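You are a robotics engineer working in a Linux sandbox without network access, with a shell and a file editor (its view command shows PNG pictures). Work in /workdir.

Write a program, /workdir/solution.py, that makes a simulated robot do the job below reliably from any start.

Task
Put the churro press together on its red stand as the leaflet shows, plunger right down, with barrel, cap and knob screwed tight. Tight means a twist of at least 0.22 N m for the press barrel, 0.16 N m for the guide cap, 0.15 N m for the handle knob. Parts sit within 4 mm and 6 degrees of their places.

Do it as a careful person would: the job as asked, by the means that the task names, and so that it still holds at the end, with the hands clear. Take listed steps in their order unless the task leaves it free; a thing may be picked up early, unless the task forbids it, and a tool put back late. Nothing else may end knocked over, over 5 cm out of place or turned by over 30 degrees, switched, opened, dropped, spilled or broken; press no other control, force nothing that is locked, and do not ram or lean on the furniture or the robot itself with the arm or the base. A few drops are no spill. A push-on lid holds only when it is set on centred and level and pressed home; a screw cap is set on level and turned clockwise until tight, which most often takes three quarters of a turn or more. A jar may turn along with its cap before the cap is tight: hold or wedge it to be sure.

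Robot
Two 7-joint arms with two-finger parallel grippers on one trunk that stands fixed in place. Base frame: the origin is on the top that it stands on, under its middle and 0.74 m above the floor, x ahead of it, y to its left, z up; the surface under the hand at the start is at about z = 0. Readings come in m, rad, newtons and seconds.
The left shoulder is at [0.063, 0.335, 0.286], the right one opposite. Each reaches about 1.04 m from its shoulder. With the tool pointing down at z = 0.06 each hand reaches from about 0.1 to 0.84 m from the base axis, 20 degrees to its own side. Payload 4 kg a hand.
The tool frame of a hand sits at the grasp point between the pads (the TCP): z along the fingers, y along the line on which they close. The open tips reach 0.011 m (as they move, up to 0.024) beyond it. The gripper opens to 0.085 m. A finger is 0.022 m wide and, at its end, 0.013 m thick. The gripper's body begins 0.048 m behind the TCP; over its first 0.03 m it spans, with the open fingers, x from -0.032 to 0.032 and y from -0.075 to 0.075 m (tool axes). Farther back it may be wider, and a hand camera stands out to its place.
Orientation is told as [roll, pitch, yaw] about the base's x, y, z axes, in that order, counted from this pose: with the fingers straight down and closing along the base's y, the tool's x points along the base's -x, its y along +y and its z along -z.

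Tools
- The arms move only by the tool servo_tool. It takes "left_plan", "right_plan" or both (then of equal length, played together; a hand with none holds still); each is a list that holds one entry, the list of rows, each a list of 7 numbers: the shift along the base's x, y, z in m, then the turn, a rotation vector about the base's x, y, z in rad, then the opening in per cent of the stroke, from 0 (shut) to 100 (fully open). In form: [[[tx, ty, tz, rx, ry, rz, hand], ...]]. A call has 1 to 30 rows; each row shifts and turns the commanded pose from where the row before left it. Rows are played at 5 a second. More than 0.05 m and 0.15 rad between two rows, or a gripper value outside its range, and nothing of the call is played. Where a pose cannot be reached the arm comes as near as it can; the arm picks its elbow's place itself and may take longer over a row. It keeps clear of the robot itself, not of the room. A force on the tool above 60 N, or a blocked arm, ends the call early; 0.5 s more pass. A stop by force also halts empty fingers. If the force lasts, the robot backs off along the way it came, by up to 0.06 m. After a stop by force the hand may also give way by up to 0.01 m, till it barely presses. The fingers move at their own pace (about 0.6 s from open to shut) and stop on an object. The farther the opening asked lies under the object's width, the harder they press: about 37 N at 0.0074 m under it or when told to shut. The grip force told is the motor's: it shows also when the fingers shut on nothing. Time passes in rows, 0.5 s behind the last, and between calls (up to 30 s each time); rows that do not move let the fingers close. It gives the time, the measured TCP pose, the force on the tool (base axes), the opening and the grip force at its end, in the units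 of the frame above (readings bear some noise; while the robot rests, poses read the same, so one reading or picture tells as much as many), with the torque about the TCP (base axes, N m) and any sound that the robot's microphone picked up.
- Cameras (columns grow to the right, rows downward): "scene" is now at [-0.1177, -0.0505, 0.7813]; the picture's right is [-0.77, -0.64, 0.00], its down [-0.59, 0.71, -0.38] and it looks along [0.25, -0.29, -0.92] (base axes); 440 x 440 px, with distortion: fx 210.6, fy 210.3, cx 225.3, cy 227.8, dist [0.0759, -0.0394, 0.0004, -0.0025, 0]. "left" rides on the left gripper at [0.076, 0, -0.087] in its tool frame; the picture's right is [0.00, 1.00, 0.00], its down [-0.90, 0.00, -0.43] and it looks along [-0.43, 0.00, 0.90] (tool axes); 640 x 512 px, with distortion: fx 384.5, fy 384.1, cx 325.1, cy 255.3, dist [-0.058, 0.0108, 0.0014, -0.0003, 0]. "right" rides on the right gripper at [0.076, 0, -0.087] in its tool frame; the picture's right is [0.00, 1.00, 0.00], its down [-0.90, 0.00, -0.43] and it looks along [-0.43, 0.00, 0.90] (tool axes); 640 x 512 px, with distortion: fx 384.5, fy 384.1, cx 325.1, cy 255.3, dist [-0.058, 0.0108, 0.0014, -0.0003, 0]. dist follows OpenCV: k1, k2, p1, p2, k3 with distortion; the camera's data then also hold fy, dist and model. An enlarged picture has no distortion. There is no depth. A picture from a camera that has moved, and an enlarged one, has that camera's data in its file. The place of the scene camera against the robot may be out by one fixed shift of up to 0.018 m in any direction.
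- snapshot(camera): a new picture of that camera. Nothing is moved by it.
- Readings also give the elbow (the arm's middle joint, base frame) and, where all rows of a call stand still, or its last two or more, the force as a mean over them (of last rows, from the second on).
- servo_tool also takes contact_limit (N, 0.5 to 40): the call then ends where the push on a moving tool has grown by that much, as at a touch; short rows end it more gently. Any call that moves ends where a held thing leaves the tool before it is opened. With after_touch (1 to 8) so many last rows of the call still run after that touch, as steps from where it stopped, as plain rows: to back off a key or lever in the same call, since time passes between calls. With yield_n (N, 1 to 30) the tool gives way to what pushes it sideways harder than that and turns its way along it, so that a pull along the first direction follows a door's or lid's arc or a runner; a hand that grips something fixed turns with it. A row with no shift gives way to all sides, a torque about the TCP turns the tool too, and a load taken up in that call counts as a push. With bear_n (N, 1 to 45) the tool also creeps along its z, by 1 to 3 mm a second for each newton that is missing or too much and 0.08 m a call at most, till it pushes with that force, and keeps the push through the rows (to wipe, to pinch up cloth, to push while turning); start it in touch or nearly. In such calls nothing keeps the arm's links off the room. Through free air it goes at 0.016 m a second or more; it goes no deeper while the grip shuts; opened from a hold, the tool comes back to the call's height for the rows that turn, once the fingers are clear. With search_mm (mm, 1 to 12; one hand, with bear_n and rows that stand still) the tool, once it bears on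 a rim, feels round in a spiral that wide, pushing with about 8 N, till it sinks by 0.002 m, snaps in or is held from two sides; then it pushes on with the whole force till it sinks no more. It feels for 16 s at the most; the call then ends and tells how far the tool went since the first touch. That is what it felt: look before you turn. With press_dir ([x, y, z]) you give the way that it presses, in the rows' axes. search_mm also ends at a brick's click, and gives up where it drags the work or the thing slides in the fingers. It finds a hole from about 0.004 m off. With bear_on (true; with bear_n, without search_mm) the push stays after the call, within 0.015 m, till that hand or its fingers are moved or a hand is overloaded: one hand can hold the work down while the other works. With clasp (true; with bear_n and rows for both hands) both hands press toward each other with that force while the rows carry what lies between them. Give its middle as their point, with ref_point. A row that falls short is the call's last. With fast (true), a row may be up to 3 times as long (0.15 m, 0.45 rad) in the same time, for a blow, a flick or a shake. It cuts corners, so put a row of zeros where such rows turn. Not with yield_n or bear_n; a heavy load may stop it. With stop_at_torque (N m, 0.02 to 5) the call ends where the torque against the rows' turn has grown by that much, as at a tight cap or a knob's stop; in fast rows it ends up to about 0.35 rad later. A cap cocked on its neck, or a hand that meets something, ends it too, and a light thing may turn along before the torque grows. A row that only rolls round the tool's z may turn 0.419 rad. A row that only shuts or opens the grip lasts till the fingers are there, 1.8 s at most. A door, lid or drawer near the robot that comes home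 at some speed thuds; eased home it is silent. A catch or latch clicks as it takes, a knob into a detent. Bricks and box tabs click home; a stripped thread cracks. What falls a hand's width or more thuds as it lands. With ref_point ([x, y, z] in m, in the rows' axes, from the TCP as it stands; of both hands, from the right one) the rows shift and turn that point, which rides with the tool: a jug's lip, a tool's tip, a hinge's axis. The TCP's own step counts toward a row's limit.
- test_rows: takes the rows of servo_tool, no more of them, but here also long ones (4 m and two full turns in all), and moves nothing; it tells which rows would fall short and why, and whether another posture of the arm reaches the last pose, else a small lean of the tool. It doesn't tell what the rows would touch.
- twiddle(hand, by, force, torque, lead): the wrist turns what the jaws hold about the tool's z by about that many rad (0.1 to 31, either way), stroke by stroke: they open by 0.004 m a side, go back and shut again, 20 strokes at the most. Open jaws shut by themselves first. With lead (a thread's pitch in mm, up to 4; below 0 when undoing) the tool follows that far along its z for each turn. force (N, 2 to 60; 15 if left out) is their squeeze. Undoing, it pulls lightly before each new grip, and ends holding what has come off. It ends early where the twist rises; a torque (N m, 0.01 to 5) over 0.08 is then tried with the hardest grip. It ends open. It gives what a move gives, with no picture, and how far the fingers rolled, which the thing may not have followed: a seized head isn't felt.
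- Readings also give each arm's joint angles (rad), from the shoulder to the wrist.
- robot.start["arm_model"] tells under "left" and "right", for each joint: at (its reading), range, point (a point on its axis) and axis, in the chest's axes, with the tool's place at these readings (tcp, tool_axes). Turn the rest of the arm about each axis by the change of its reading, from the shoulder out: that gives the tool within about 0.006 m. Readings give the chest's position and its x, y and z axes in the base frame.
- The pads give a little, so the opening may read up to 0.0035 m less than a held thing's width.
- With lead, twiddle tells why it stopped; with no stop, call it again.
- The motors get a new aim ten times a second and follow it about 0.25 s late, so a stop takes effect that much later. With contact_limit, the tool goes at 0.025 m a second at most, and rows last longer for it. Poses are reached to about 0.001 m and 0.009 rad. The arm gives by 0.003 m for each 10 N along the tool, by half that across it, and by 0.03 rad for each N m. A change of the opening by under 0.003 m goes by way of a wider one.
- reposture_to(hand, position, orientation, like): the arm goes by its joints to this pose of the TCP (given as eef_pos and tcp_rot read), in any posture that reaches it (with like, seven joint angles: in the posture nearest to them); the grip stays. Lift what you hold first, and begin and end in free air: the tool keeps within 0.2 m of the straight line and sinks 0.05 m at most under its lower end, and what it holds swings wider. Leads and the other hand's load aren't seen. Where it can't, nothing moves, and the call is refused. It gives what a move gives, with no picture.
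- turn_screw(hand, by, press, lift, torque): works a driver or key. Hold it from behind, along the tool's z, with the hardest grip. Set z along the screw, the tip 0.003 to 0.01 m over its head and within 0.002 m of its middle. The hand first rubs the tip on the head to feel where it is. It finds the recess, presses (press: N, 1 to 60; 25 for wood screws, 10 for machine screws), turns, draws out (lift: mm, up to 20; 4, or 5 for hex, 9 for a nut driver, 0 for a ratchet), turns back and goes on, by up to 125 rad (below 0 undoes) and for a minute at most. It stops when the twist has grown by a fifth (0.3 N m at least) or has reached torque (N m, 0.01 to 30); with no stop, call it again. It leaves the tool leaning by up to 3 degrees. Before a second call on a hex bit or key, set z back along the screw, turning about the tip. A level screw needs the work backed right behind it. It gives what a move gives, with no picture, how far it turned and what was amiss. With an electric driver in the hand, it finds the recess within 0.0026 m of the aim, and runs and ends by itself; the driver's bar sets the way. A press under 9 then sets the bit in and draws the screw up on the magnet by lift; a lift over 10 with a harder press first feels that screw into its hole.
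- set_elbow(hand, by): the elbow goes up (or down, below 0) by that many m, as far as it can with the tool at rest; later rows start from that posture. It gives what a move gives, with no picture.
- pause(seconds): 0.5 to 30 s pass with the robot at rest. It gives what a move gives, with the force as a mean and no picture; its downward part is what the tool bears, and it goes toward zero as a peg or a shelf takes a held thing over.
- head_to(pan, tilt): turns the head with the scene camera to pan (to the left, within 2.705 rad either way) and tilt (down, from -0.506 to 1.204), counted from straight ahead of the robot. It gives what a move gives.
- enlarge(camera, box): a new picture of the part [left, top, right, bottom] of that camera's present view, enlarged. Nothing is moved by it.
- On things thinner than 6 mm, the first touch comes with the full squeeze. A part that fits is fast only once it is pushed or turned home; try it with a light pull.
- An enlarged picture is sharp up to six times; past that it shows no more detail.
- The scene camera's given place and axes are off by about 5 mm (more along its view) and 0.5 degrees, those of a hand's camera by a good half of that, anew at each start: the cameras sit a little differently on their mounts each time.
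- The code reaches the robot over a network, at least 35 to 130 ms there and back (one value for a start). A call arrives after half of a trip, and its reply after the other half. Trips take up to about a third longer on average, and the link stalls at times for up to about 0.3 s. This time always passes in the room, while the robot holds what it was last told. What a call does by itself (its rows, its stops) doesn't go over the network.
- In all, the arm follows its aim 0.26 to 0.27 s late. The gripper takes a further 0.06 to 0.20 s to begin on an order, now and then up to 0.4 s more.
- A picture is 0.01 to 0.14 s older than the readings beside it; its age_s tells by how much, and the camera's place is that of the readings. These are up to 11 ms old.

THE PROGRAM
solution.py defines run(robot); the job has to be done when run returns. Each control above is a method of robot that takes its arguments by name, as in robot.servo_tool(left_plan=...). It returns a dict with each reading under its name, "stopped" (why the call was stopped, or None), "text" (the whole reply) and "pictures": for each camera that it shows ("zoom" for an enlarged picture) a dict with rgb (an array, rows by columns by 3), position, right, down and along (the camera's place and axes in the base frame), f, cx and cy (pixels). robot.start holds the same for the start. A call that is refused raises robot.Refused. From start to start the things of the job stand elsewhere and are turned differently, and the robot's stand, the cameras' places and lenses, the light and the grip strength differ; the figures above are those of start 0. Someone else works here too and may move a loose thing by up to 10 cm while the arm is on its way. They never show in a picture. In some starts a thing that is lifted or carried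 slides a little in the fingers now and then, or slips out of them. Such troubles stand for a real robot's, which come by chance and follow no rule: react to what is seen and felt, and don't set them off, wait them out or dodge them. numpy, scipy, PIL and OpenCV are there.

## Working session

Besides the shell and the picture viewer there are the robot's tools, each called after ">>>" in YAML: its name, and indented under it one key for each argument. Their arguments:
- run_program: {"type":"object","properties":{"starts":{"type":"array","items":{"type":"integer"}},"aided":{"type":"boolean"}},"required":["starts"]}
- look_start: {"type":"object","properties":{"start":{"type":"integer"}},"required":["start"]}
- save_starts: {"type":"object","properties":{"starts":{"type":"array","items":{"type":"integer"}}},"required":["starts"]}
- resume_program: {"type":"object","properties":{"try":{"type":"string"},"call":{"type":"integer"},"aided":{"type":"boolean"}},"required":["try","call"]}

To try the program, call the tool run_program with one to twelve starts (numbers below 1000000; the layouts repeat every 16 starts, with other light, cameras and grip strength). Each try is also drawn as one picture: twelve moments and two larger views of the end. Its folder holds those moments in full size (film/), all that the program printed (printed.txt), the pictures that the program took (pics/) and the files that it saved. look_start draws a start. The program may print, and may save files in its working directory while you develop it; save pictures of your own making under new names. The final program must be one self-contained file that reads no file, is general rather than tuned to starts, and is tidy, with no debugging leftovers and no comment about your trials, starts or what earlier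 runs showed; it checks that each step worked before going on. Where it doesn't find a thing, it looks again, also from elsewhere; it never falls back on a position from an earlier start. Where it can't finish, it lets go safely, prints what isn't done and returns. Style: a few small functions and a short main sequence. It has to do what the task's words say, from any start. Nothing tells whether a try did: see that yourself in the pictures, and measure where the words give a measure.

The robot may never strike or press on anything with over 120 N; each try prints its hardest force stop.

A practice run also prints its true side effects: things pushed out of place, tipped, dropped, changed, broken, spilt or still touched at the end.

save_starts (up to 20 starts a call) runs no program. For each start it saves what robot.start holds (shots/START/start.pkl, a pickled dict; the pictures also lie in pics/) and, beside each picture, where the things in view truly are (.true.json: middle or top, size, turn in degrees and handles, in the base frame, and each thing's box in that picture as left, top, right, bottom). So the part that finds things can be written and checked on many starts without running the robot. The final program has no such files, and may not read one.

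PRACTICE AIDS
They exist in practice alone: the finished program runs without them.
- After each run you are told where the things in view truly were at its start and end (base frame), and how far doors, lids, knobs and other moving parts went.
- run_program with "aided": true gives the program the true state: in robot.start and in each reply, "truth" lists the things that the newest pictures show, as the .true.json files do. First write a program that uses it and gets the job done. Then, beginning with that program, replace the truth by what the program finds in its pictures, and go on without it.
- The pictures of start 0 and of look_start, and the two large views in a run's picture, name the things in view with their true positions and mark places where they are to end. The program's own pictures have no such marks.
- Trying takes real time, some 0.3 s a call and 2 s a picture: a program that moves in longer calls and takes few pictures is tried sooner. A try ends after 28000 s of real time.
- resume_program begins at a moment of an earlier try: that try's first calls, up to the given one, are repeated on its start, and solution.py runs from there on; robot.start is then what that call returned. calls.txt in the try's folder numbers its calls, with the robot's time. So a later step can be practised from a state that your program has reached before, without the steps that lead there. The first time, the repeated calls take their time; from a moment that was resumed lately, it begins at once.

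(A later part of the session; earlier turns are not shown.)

>>> run_program:
  starts: [64,60,62,63,65,66,67,84,69,86,71,72]
  aided: true

```text
start 64: the program ran to its end; ended at 846 s after 366 calls; force stops 0; side effects: churro nozzle on the floor; picture: runs/023_start64/film.png
truly, at the start (base frame, m): star nozzle middle [0.187, -0.552, 0.025], turned -80.0 degrees; plunger middle [0.173, -0.093, 0.083], turned -79.0 degrees; cross handle middle [0.322, -0.342, 0.01], turned 139.0 degrees; press barrel middle [0.122, -0.45, 0.058], turned 87.0 degrees; guide cap middle [0.303, -0.164, 0.015], turned 110.0 degrees; handle knob middle [0.209, -0.016, 0.015], turned -11.0 degrees; hopper middle [0.293, -0.74, 0.048], turned 90.0 degrees; lime mould middle [0.288, 0.067, 0.053], turned 90.0 degrees; mamey mould middle [0.288, 0.119, 0.053], turned 90.0 degrees; nozzle rest middle [0.298, -0.44, 0.017], turned 90.0 degrees; pineapple mould middle [0.208, 0.067, 0.053], turned 90.0 degrees; pineapple mould middle [0.288, 0.171, 0.053], turned 90.0 degrees; hibiscus mould middle [0.208, 0.119, 0.053], turned 90.0 degrees
truly, at the end (base frame, m): plunger middle [0.173, -0.093, 0.083], turned -79.0 degrees; cross handle middle [0.322, -0.342, 0.01], turned 139.0 degrees; press barrel middle [0.122, -0.45, 0.058], turned 87.0 degrees; guide cap middle [0.303, -0.164, 0.015], turned 110.0 degrees; handle knob middle [0.209, -0.016, 0.015], turned -11.0 degrees; nozzle rest middle [0.298, -0.44, 0.017], turned 90.0 degrees; hibiscus mould middle [0.288, 0.223, 0.053], turned 90.0 degrees; leaflet middle [-0.153, -0.354, 0.133], turned 95.0 degrees; pineapple mould middle [0.288, 0.171, 0.053], turned 90.0 degrees; lime mould middle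 [0.208, 0.223, 0.053], turned 90.0 degrees; pineapple mould middle [0.208, 0.067, 0.053], turned 90.0 degrees; mamey mould middle [0.288, 0.119, 0.053], turned 90.0 degrees; lime mould middle [0.288, 0.067, 0.053], turned 90.0 degrees; mamey mould middle [0.208, 0.171, 0.053], turned 90.0 degrees
nozzle: the fingers are 0 mm apart, so the nozzle is not held properly
nozzle: the nozzle is nowhere to be seen
nozzle: the nozzle is nowhere to be seen
nozzle: the nozzle is nowhere to be seen
nozzle: the nozzle is nowhere to be seen
not done: nozzle, barrel, plunger, cap, handle, knob (the nozzle could

start 60: the program ran to its end; ended at 1977 s after 883 calls; force stops 0; side effects: none; picture: runs/023_start60/film.png
truly, at the start (base frame, m): star nozzle middle [0.149, -0.723, 0.025], turned 166.0 degrees; plunger middle [0.008, -0.508, 0.083], turned 168.0 degrees; cross handle middle [0.331, -0.574, 0.01], turned -103.0 degrees; press barrel middle [0.026, -0.653, 0.058], turned -148.0 degrees; guide cap middle [0.266, -0.357, 0.015], turned 43.0 degrees; hibiscus mould middle [0.238, -0.027, 0.053], turned 90.0 degrees; pineapple mould middle [0.238, -0.079, 0.053], turned 90.0 degrees; nozzle rest middle [0.248, -0.69, 0.017], turned 90.0 degrees; mamey mould middle [0.238, -0.131, 0.053], turned 90.0 degrees; lime mould middle [0.238, -0.183, 0.053], turned 90.0 degrees; lime mould middle [0.158, -0.027, 0.053], turned 90.0 degrees
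truly, at the end (base frame, m): plunger middle [0.157, -0.55, 0.189], turned -129.0 degrees; cross handle middle [0.157, -0.55, 0.254], turned 145.0 degrees; press barrel middle [0.158, -0.55, 0.147], turned 47.0 degrees; guide cap middle [0.158, -0.55, 0.212], turned 161.0 degrees; handle knob middle [0.039, -0.064, 0.015], turned 54.0 degrees; nozzle rest middle [0.248, -0.69, 0.017], turned 90.0 degrees
knob: the knob is nowhere to be seen
knob: the knob is nowhere to be seen
knob: the knob is nowhere to be seen
knob: the knob is nowhere to be seen
knob: the knob is nowhere to be seen
not done: knob (the knob could not be put in)

start 62: the program ran to its end; ended at 421 s after 187 calls; force stops 0; side effects: none; picture: runs/023_start62/film.png
truly, at the start (base frame, m): star nozzle middle [0.069, -0.229, 0.025], turned 107.0 degrees; plunger middle [0.083, -0.099, 0.083], turned 18.0 degrees; cross handle middle [0.354, -0.312, 0.01], turned 106.0 degrees; guide cap middle [0.305, -0.178, 0.015], turned -85.0 degrees; handle knob middle [0.218, -0.144, 0.015], turned -166.0 degrees; lime mould middle [0.288, 0.067, 0.053], turned 90.0 degrees; nozzle rest middle [0.298, -0.44, 0.017], turned 90.0 degrees; mamey mould middle [0.288, 0.119, 0.053], turned 90.0 degrees; hopper middle [0.293, -0.74, 0.048], turned 90.0 degrees; pineapple mould middle [0.288, 0.171, 0.053], turned 90.0 degrees; pineapple mould middle [0.208, 0.067, 0.053], turned 90.0 degrees; hibiscus mould middle [0.208, 0.119, 0.053], turned 90.0 degrees; hibiscus mould middle [0.288, 0.223, 0.053], turned 90.0 degrees; mamey mould middle [0.208, 0.171, 0.053], turned 90.0 degrees; mould holder middle [0.248, 0.145, 0.016], turned 90.0 degrees
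truly, at the end (base frame, m): star nozzle middle [0.004, -0.195, 0.025], turned 107.0 degrees; plunger middle [0.083, -0.099, 0.083], turned 18.0 degrees; cross handle middle [0.354, -0.312, 0.01], turned 106.0 degrees; press barrel middle [0.103, -0.496, 0.058], turned 124.0 degrees; guide cap middle [0.305, -0.178, 0.015], turned -85.0 degrees; handle knob middle [0.218, -0.144, 0.015], turned -166.0 degrees; hibiscus mould middle [0.288, 0.223, 0.053], turned 90.0 degrees; pineapple mould middle [0.208, 0.067, 0.053], turned 90.0 degrees; leaflet middle [-0.163, -0.372, 0.133], turned 86.0 degrees; pineapple mould middle [0.288, 0.171, 0.053], turned 90.0 degrees; lime mould middle [0.208, 0.223, 0.053], turned 90.0 degrees; mamey mould middle [0.288, 0.119, 0.053], turned 90.0 degrees; hibiscus mould middle [0.208, 0.119, 0.053], turned 90.0 degrees; lime mould middle [0.288, 0.067, 0.053], turned 90.0 degrees; mamey mould middle [0.208, 0.171, 0.053], turned 90.0 degrees
nozzle: the fingers are 0 mm apart, so the nozzle is not held properly
nozzle: there is no room to grip the nozzle
nozzle: there is no room to grip the nozzle
nozzle: there is no room to grip the nozzle
nozzle: there is no room to grip the nozzle
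not done: nozzle, barrel, plunger, cap, handle, knob (the nozzle could

start 63: the program ran to its end; ended at 533 s after 226 calls; force stops 0; side effects: none; picture: runs/023_start63/film.png
truly, at the start (base frame, m): star nozzle middle [0.316, -0.53, 0.025], turned -118.0 degrees; plunger middle [0.066, -0.13, 0.083], turned -135.0 degrees; cross handle middle [0.296, -0.085, 0.01], turned -7.0 degrees; press barrel middle [0.2, -0.458, 0.058], turned -110.0 degrees; guide cap middle [0.335, -0.16, 0.015], turned -1.0 degrees; handle knob middle [0.259, -0.147, 0.015], turned -38.0 degrees; hopper middle [0.293, -0.74, 0.048], turned 90.0 degrees; lime mould middle [0.288, 0.067, 0.053], turned 90.0 degrees; mamey mould middle [0.288, 0.119, 0.053], turned 90.0 degrees; nozzle rest middle [0.298, -0.44, 0.017], turned 90.0 degrees; pineapple mould middle [0.208, 0.067, 0.053], turned 90.0 degrees; pineapple mould middle [0.288, 0.171, 0.053], turned 90.0 degrees
truly, at the end (base frame, m): star nozzle middle [0.317, -0.225, 0.025], turned 52.0 degrees; plunger middle [0.066, -0.13, 0.083], turned -135.0 degrees; cross handle middle [0.296, -0.085, 0.01], turned -7.0 degrees; press barrel middle [0.2, -0.458, 0.058], turned -110.0 degrees; guide cap middle [0.335, -0.16, 0.015], turned -1.0 degrees; handle knob middle [0.259, -0.147, 0.015], turned -38.0 degrees; nozzle rest middle [0.298, -0.44, 0.017], turned 90.0 degrees; hibiscus mould middle [0.288, 0.223, 0.053], turned 90.0 degrees; pineapple mould middle [0.288, 0.171, 0.053], turned 90.0 degrees; lime mould middle [0.208, 0.223, 0.053], turned 90.0 degrees; mamey mould middle [0.288, 0.119, 0.053], turned 90.0 degrees; mamey mould middle [0.208, 0.171, 0.053], turned 90.0 degrees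; lime mould middle [0.288, 0.067, 0.053], turned 90.0 degrees
nozzle: there is no room to grip the nozzle
nozzle: there is no room to grip the nozzle
nozzle: there is no room to grip the nozzle
nozzle: there is no room to grip the nozzle
nozzle: there is no room to grip the nozzle
not done: nozzle, barrel, plunger, cap, handle, knob (the nozzle could

start 65: the program ran to its end; ended at 538 s after 229 calls; force stops 0; side effects: none; picture: runs/023_start65/film.png
truly, at the start (base frame, m): star nozzle middle [0.046, -0.711, 0.025], turned -167.0 degrees; plunger middle [0.01, -0.474, 0.083], turned -127.0 degrees; cross handle middle [0.202, -0.346, 0.01], turned 149.0 degrees; press barrel middle [0.15, -0.719, 0.058], turned -167.0 degrees; guide cap middle [0.316, -0.351, 0.015], turned 2.0 degrees; handle knob middle [0.285, -0.539, 0.015], turned 19.0 degrees; pineapple mould middle [0.238, -0.079, 0.053], turned 90.0 degrees; hibiscus mould middle [0.238, -0.027, 0.053], turned 90.0 degrees; mamey mould middle [0.238, -0.131, 0.053], turned 90.0 degrees; lime mould middle [0.238, -0.183, 0.053], turned 90.0 degrees; mamey mould middle [0.158, -0.079, 0.053], turned 90.0 degrees; lime mould middle [0.158, -0.027, 0.053], turned 90.0 degrees; hibiscus mould middle [0.158, -0.131, 0.053], turned 90.0 degrees; pineapple mould middle [0.158, -0.183, 0.053], turned 90.0 degrees; mould holder middle [0.198, -0.105, 0.016], turned 90.0 degrees; nozzle rest middle [0.248, -0.69, 0.017], turned 90.0 degrees
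truly, at the end (base frame, m): star nozzle middle [0.111, -0.675, 0.021], turned -165.0 degrees; plunger middle [0.01, -0.474, 0.083], turned -127.0 degrees; cross handle middle [0.202, -0.346, 0.01], turned 149.0 degrees; press barrel middle [0.15, -0.719, 0.058], turned -167.0 degrees; guide cap middle [0.316, -0.351, 0.015], turned 2.0 degrees; handle knob middle [0.285, -0.539, 0.015], turned 19.0 degrees; leaflet middle [-0.175, -0.557, 0.133], turned 79.0 degrees; nozzle rest middle [0.248, -0.69, 0.017], turned 90.0 degrees; hopper middle [0.243, -0.99, 0.048], turned 90.0 degrees
nozzle: there is no room to grip the nozzle
nozzle: there is no room to grip the nozzle
nozzle: there is no room to grip the nozzle
nozzle: there is no room to grip the nozzle
nozzle: there is no room to grip the nozzle
not done: nozzle, barrel, plunger, cap, handle, knob (the nozzle could

start 66: the program ran to its end; ended at 497 s after 224 calls; force stops 0; side effects: none; picture: runs/023_start66/film.png
truly, at the start (base frame, m): star nozzle middle [0.248, -0.553, 0.025], turned -5.0 degrees; plunger middle [0.17, -0.119, 0.083], turned -136.0 degrees; cross handle middle [0.339, -0.274, 0.01], turned -59.0 degrees; press barrel middle [0.166, -0.493, 0.058], turned 116.0 degrees; guide cap middle [0.295, -0.128, 0.015], turned 80.0 degrees; handle knob middle [0.055, -0.149, 0.015], turned 161.0 degrees; hopper middle [0.293, -0.74, 0.048], turned 90.0 degrees; lime mould middle [0.288, 0.067, 0.053], turned 90.0 degrees; mamey mould middle [0.288, 0.119, 0.053], turned 90.0 degrees; pineapple mould middle [0.208, 0.067, 0.053], turned 90.0 degrees; hibiscus mould middle [0.208, 0.119, 0.053], turned 90.0 degrees; pineapple mould middle [0.288, 0.171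, 0.053], turned 90.0 degrees; nozzle rest middle [0.298, -0.44, 0.017], turned 90.0 degrees; mamey mould middle [0.208, 0.171, 0.053], turned 90.0 degrees; mould holder middle [0.248, 0.145, 0.016], turned 90.0 degrees; hibiscus mould middle [0.288, 0.223, 0.053], turned 90.0 degrees
truly, at the end (base frame, m): star nozzle middle [0.215, -0.56, 0.021], turned -23.0 degrees; plunger middle [0.17, -0.119, 0.083], turned -136.0 degrees; cross handle middle [0.339, -0.274, 0.01], turned -59.0 degrees; press barrel middle [0.166, -0.493, 0.058], turned 116.0 degrees; guide cap middle [0.295, -0.128, 0.015], turned 80.0 degrees; handle knob middle [0.055, -0.149, 0.015], turned 161.0 degrees; hibiscus mould middle [0.288, 0.223, 0.053], turned 90.0 degrees; hopper middle [0.293, -0.74, 0.048], turned 90.0 degrees; pineapple mould middle [0.288, 0.171, 0.053], turned 90.0 degrees; lime mould middle [0.208, 0.223, 0.053], turned 90.0 degrees; mamey mould middle [0.288, 0.119, 0.053], turned 90.0 degrees; mamey mould middle [0.208, 0.171, 0.053], turned 90.0 degrees; nozzle rest middle [0.298, -0.44, 0.017], turned 90.0 degrees
nozzle: there is no room to grip the nozzle
nozzle: there is no room to grip the nozzle
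nozzle: there is no room to grip the nozzle
nozzle: there is no room to grip the nozzle
nozzle: there is no room to grip the nozzle
not done: nozzle, barrel, plunger, cap, handle, knob (the nozzle could

start 67: the program ran to its end; ended at 1150 s after 486 calls; force stops 0; side effects: pressed on wally- with the arm or base; picture: runs/023_start67/film.png
truly, at the start (base frame, m): star nozzle middle [0.221, -0.768, 0.025], turned -19.0 degrees; plunger middle [0.023, -0.462, 0.083], turned 166.0 degrees; cross handle middle [0.283, -0.436, 0.01], turned -61.0 degrees; press barrel middle [0.016, -0.642, 0.058], turned 72.0 degrees; guide cap middle [0.156, -0.329, 0.015], turned -11.0 degrees; nozzle rest middle [0.248, -0.69, 0.017], turned 90.0 degrees; hibiscus mould middle [0.238, -0.027, 0.053], turned 90.0 degrees; pineapple mould middle [0.238, -0.079, 0.053], turned 90.0 degrees; mamey mould middle [0.238, -0.131, 0.053], turned 90.0 degrees; lime mould middle [0.238, -0.183, 0.053], turned 90.0 degrees
truly, at the end (base frame, m): star nozzle middle [0.158, -0.55, 0.082], turned 175.0 degrees; plunger middle [0.023, -0.462, 0.083], turned 166.0 degrees; cross handle middle [0.283, -0.436, 0.01], turned -61.0 degrees; press barrel middle [0.158, -0.549, 0.148], turned -120.0 degrees; guide cap middle [0.156, -0.329, 0.015], turned -11.0 degrees; handle knob middle [0.187, -0.436, 0.015], turned -46.0 degrees; nozzle rest middle [0.248, -0.69, 0.017], turned 90.0 degrees; leaflet middle [-0.169, -0.565, 0.133], turned 95.0 degrees
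barrel: a move was stopped: stopped in row 23 (right hand): the arm wa
barrel: a move was stopped: stopped in row 23 (right hand): the arm wa
barrel: a move was stopped: stopped in row 23 (right hand): the arm wa
not done: barrel, plunger, cap, handle, knob (the barrel did not come

start 84: the program ran to its end; ended at 1355 s after 585 calls; force stops 0; side effects: none; picture: runs/023_start84/film.png
truly, at the start (base frame, m): star nozzle middle [0.139, -0.703, 0.025], turned -50.0 degrees; plunger middle [0.024, -0.439, 0.083], turned -18.0 degrees; cross handle middle [0.284, -0.548, 0.01], turned -91.0 degrees; press barrel middle [0.036, -0.735, 0.058], turned 175.0 degrees; guide cap middle [0.234, -0.376, 0.015], turned 93.0 degrees; handle knob middle [0.108, -0.408, 0.015], turned 144.0 degrees; nozzle rest middle [0.248, -0.69, 0.017], turned 90.0 degrees; hibiscus mould middle [0.238, -0.027, 0.053], turned 90.0 degrees; pineapple mould middle [0.238, -0.079, 0.053], turned 90.0 degrees; leaflet middle [-0.182, -0.487, 0.133], turned 100.0 degrees; mamey mould middle [0.238, -0.131, 0.053], turned 90.0 degrees; lime mould middle [0.238, -0.183, 0.053], turned 90.0 degrees
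truly, at the end (base frame, m): plunger middle [0.158, -0.55, 0.189], turned 24.0 degrees; cross handle middle [0.284, -0.548, 0.01], turned -91.0 degrees; press barrel middle [0.158, -0.55, 0.147], turned 1.0 degrees; guide cap middle [0.263, -0.425, 0.015], turned -169.0 degrees; handle knob middle [0.108, -0.408, 0.015], turned 144.0 degrees; lime mould middle [0.238, -0.183, 0.053], turned 90.0 degrees; pineapple mould middle [0.158, -0.183, 0.053], turned 90.0 degrees
nozzle: the nozzle is nowhere to be seen
cap: the fingers are 0 mm apart, so the cap is not held properly
cap: there is no room to grip the cap
cap: there is no room to grip the cap
cap: there is no room to grip the cap
cap: there is no room to grip the cap
not done: cap, handle, knob (the cap could not be put in)

start 69: the program ran to its end; ended at 1528 s after 709 calls; force stops 0; side effects: churro cap was dropped, not set down; churro piston was dropped, not set down; picture: runs/023_start69/film.png
truly, at the start (base frame, m): star nozzle middle [0.223, -0.779, 0.025], turned 51.0 degrees; plunger middle [-0.015, -0.563, 0.083], turned -66.0 degrees; cross handle middle [0.266, -0.446, 0.01], turned -108.0 degrees; press barrel middle [-0.001, -0.719, 0.058], turned -93.0 degrees; guide cap middle [0.274, -0.298, 0.015], turned -58.0 degrees; hibiscus mould middle [0.238, -0.027, 0.053], turned 90.0 degrees; nozzle rest middle [0.248, -0.69, 0.017], turned 90.0 degrees; pineapple mould middle [0.238, -0.079, 0.053], turned 90.0 degrees; mamey mould middle [0.238, -0.131, 0.053], turned 90.0 degrees; lime mould middle [0.238, -0.183, 0.053], turned 90.0 degrees; lime mould middle [0.158, -0.027, 0.053], turned 90.0 degrees
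truly, at the end (base frame, m): plunger middle [0.157, -0.55, 0.189], turned -27.0 degrees; cross handle middle [0.231, -0.436, 0.01], turned -85.0 degrees; press barrel middle [0.158, -0.55, 0.148], turned -163.0 degrees; guide cap middle [0.158, -0.55, 0.212], turned 59.0 degrees; handle knob middle [0.137, -0.434, 0.015], turned 54.0 degrees; nozzle rest middle [0.249, -0.69, 0.017], turned 90.0 degrees
cap: the cap is no longer where it was seen
handle: a move was stopped: stopped in row 1 (right hand): the held th
handle: a move was stopped: stopped in row 1 (right hand): the held th
handle: there is no room to grip the handle
handle: there is no room to grip the handle
handle: there is no room to grip the handle
not done: handle, knob (the handle could not be put in)

start 86: the program ran to its end; ended at 1390 s after 656 calls; force stops 0; side effects: churro piston was dropped, not set down; churro cap was dropped, not set down; picture: runs/023_start86/film.png
truly, at the start (base frame, m): star nozzle middle [0.281, -0.48, 0.026], turned -32.0 degrees; plunger middle [0.078, -0.151, 0.083], turned 73.0 degrees; cross handle middle [0.354, -0.405, 0.01], turned -85.0 degrees; press barrel middle [0.176, -0.425, 0.058], turned -162.0 degrees; guide cap middle [0.321, -0.199, 0.015], turned 157.0 degrees; handle knob middle [0.223, -0.16, 0.015], turned 178.0 degrees; lime mould middle [0.288, 0.067, 0.053], turned 90.0 degrees; nozzle rest middle [0.279, -0.427, 0.017], turned 107.0 degrees; hopper middle [0.293, -0.74, 0.048], turned 90.0 degrees; mamey mould middle [0.288, 0.119, 0.053], turned 90.0 degrees; pineapple mould middle [0.208, 0.067, 0.053], turned 90.0 degrees; pineapple mould middle [0.288, 0.171, 0.053], turned 90.0 degrees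; hibiscus mould middle [0.208, 0.119, 0.053], turned 90.0 degrees; mould holder middle [0.248, 0.145, 0.016], turned 90.0 degrees; hibiscus mould middle [0.288, 0.223, 0.053], turned 90.0 degrees; mamey mould middle [0.208, 0.171, 0.053], turned 90.0 degrees
truly, at the end (base frame, m): plunger middle [0.209, -0.3, 0.189], turned -17.0 degrees; cross handle middle [0.209, -0.3, 0.254], turned -18.0 degrees; press barrel middle [0.208, -0.3, 0.147], turned 55.0 degrees; guide cap middle [0.208, -0.3, 0.212], turned -90.0 degrees; handle knob middle [0.208, -0.3, 0.283], turned -78.0 degrees; nozzle rest middle [0.28, -0.425, 0.017], turned 109.0 degrees; hibiscus mould middle [0.288, 0.223, 0.053], turned 90.0 degrees; pineapple mould middle [0.288, 0.171, 0.053], turned 90.0 degrees; lime mould middle [0.208, 0.223, 0.053], turned 90.0 degrees; mamey mould middle [0.288, 0.119, 0.053], turned 90.0 degrees; mamey mould middle [0.208, 0.171, 0.053], turned 90.0 degrees; leaflet middle [-0.162, -0.37, 0.133], turned 89.0 degrees
nozzle: the nozzle sits too crooked in the fingers
not done: the handle is not seen right down and across the stand

start 71: the program ran to its end; ended at 1496 s after 648 calls; force stops 0; side effects: churro barrel was dropped, not set down; churro cap was dropped, not set down; picture: runs/023_start71/film.png
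truly, at the start (base frame, m): star nozzle middle [0.179, -0.159, 0.025], turned 98.0 degrees; plunger middle [0.064, -0.225, 0.083], turned -61.0 degrees; cross handle middle [0.313, -0.236, 0.01], turned 79.0 degrees; press barrel middle [0.181, -0.391, 0.058], turned 90.0 degrees; guide cap middle [0.3, -0.107, 0.015], turned 140.0 degrees; handle knob middle [0.091, -0.149, 0.015], turned -157.0 degrees; hopper middle [0.293, -0.69, 0.048], turned 90.0 degrees; lime mould middle [0.288, 0.117, 0.053], turned 90.0 degrees; nozzle rest middle [0.298, -0.39, 0.017], turned 90.0 degrees; mamey mould middle [0.288, 0.169, 0.053], turned 90.0 degrees; pineapple mould middle [0.208, 0.117, 0.053], turned 90.0 degrees; pineapple mould middle [0.288, 0.221, 0.053], turned 90.0 degrees; hibiscus mould middle [0.208, 0.169, 0.053], turned 90.0 degrees
truly, at the end (base frame, m): plunger middle [0.208, -0.251, 0.189], turned -117.0 degrees; cross handle middle [0.314, -0.236, 0.01], turned 78.0 degrees; press barrel middle [0.208, -0.25, 0.147], turned -135.0 degrees; guide cap middle [0.27, -0.023, 0.015], turned -163.0 degrees; handle knob middle [0.091, -0.149, 0.015], turned -156.0 degrees; lime mould middle [0.288, 0.117, 0.053], turned 90.0 degrees; pineapple mould middle [0.208, 0.117, 0.053], turned 90.0 degrees; mamey mould middle [0.288, 0.169, 0.053], turned 90.0 degrees; hibiscus mould middle [0.208, 0.169, 0.053], turned 90.0 degrees; hibiscus mould middle [0.288, 0.273, 0.053], turned 90.0 degrees; pineapple mould middle [0.288, 0.221, 0.053], turned 90.0 degrees; mamey mould middle [0.208, 0.221, 0.053], turned 90.0 degrees; lime mould middle [0.208, 0.273, 0.053], turned 90.0 degrees; mould holder middle [0.248, 0.195, 0.016], turned 90.0 degrees
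barrel: there is no free way to [ 0.212 -0.235  0.222]
cap: there is no room to grip the cap
cap: there is no room to grip the cap
cap: there is no room to grip the cap
cap: there is no room to grip the cap
cap: there is no room to grip the cap
not done: cap, handle, knob (the cap could not be put in)

start 72: the program ran to its end; ended at 879 s after 369 calls; force stops 0; side effects: none; picture: runs/023_start72/film.png
truly, at the start (base frame, m): star nozzle middle [0.051, -0.233, 0.025], turned 135.0 degrees; plunger middle [0.116, -0.112, 0.083], turned -20.0 degrees; cross handle middle [0.344, -0.31, 0.01], turned 65.0 degrees; press barrel middle [0.188, -0.481, 0.058], turned 155.0 degrees; guide cap middle [0.298, -0.1, 0.015], turned -178.0 degrees; handle knob middle [0.217, -0.13, 0.015], turned -138.0 degrees; hopper middle [0.293, -0.74, 0.048], turned 90.0 degrees; nozzle rest middle [0.298, -0.44, 0.017], turned 90.0 degrees; lime mould middle [0.288, 0.067, 0.053], turned 90.0 degrees; mamey mould middle [0.288, 0.119, 0.053], turned 90.0 degrees; pineapple mould middle [0.208, 0.067, 0.053], turned 90.0 degrees; pineapple mould middle [0.288, 0.171, 0.053], turned 90.0 degrees; hibiscus mould middle [0.208, 0.119, 0.053], turned 90.0 degrees
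truly, at the end (base frame, m): star nozzle middle [0.208, -0.3, 0.082], turned 47.0 degrees; plunger middle [0.116, -0.112, 0.083], turned -20.0 degrees; cross handle middle [0.344, -0.31, 0.01], turned 65.0 degrees; press barrel middle [0.209, -0.3, 0.148], turned -10.0 degrees; guide cap middle [0.298, -0.1, 0.015], turned -178.0 degrees; handle knob middle [0.217, -0.13, 0.015], turned -138.0 degrees; nozzle rest middle [0.298, -0.44, 0.017], turned 90.0 degrees; hibiscus mould middle [0.288, 0.223, 0.053], turned 90.0 degrees; pineapple mould middle [0.288, 0.171, 0.053], turned 90.0 degrees; lime mould middle [0.208, 0.223, 0.053], turned 90.0 degrees; mamey mould middle [0.288, 0.119, 0.053], turned 90.0 degrees; leaflet middle [-0.139, -0.338, 0.133], turned 101.0 degrees; mamey mould middle [0.208, 0.171, 0.053], turned 90.0 degrees
barrel: a move was stopped: stopped in row 6 (right hand): the held th
barrel: a move was stopped: stopped in row 6 (right hand): the held th
not done: barrel, plunger, cap, handle, knob (the barrel did not come
```

```bash
cd /workdir; ls; ls dev dev/src; wc -l dev/src/*; cat dev/build.sh; cat dev/notes.sh
```

```text
dev
pics
runs
shots
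solution.py
start0
dev:
build.sh
cal.pkl
kin.py
last.sh
lib0.py
meas.py
mont.py
notes.sh
off.py
src
worlds.pkl

dev/src:
a_geom.py
b_vision.py
c_arm.py
d_bench.py
e_job.py
z_dev.py
  251 dev/src/a_geom.py
  294 dev/src/b_vision.py
  146 dev/src/c_arm.py
  203 dev/src/d_bench.py
  333 dev/src/e_job.py
   87 dev/src/z_dev.py
 1314 total
#!/bin/bash
# build.sh [final | "python lines to append"]
cd /workdir/dev/src
if [ "$1" = final ]; then cat [a-y]_*.py > /workdir/solution.py; else cat [a-z]_*.py > /workdir/solution.py; echo "$1" >> /workdir/solution.py; fi
python3 -m py_compile /workdir/solution.py && wc -l /workdir/solution.py; rm -rf /workdir/__pycache__
#!/bin/bash
# notes.sh RUNGLOB [grep pattern]
for d in /workdir/runs/$1*; do echo "##### $(basename $d)"; grep -E "${2:-.}" $d/notes.txt | grep -vE "${3:-NOTHING}" | cut -c1-${4:-230}; done
```

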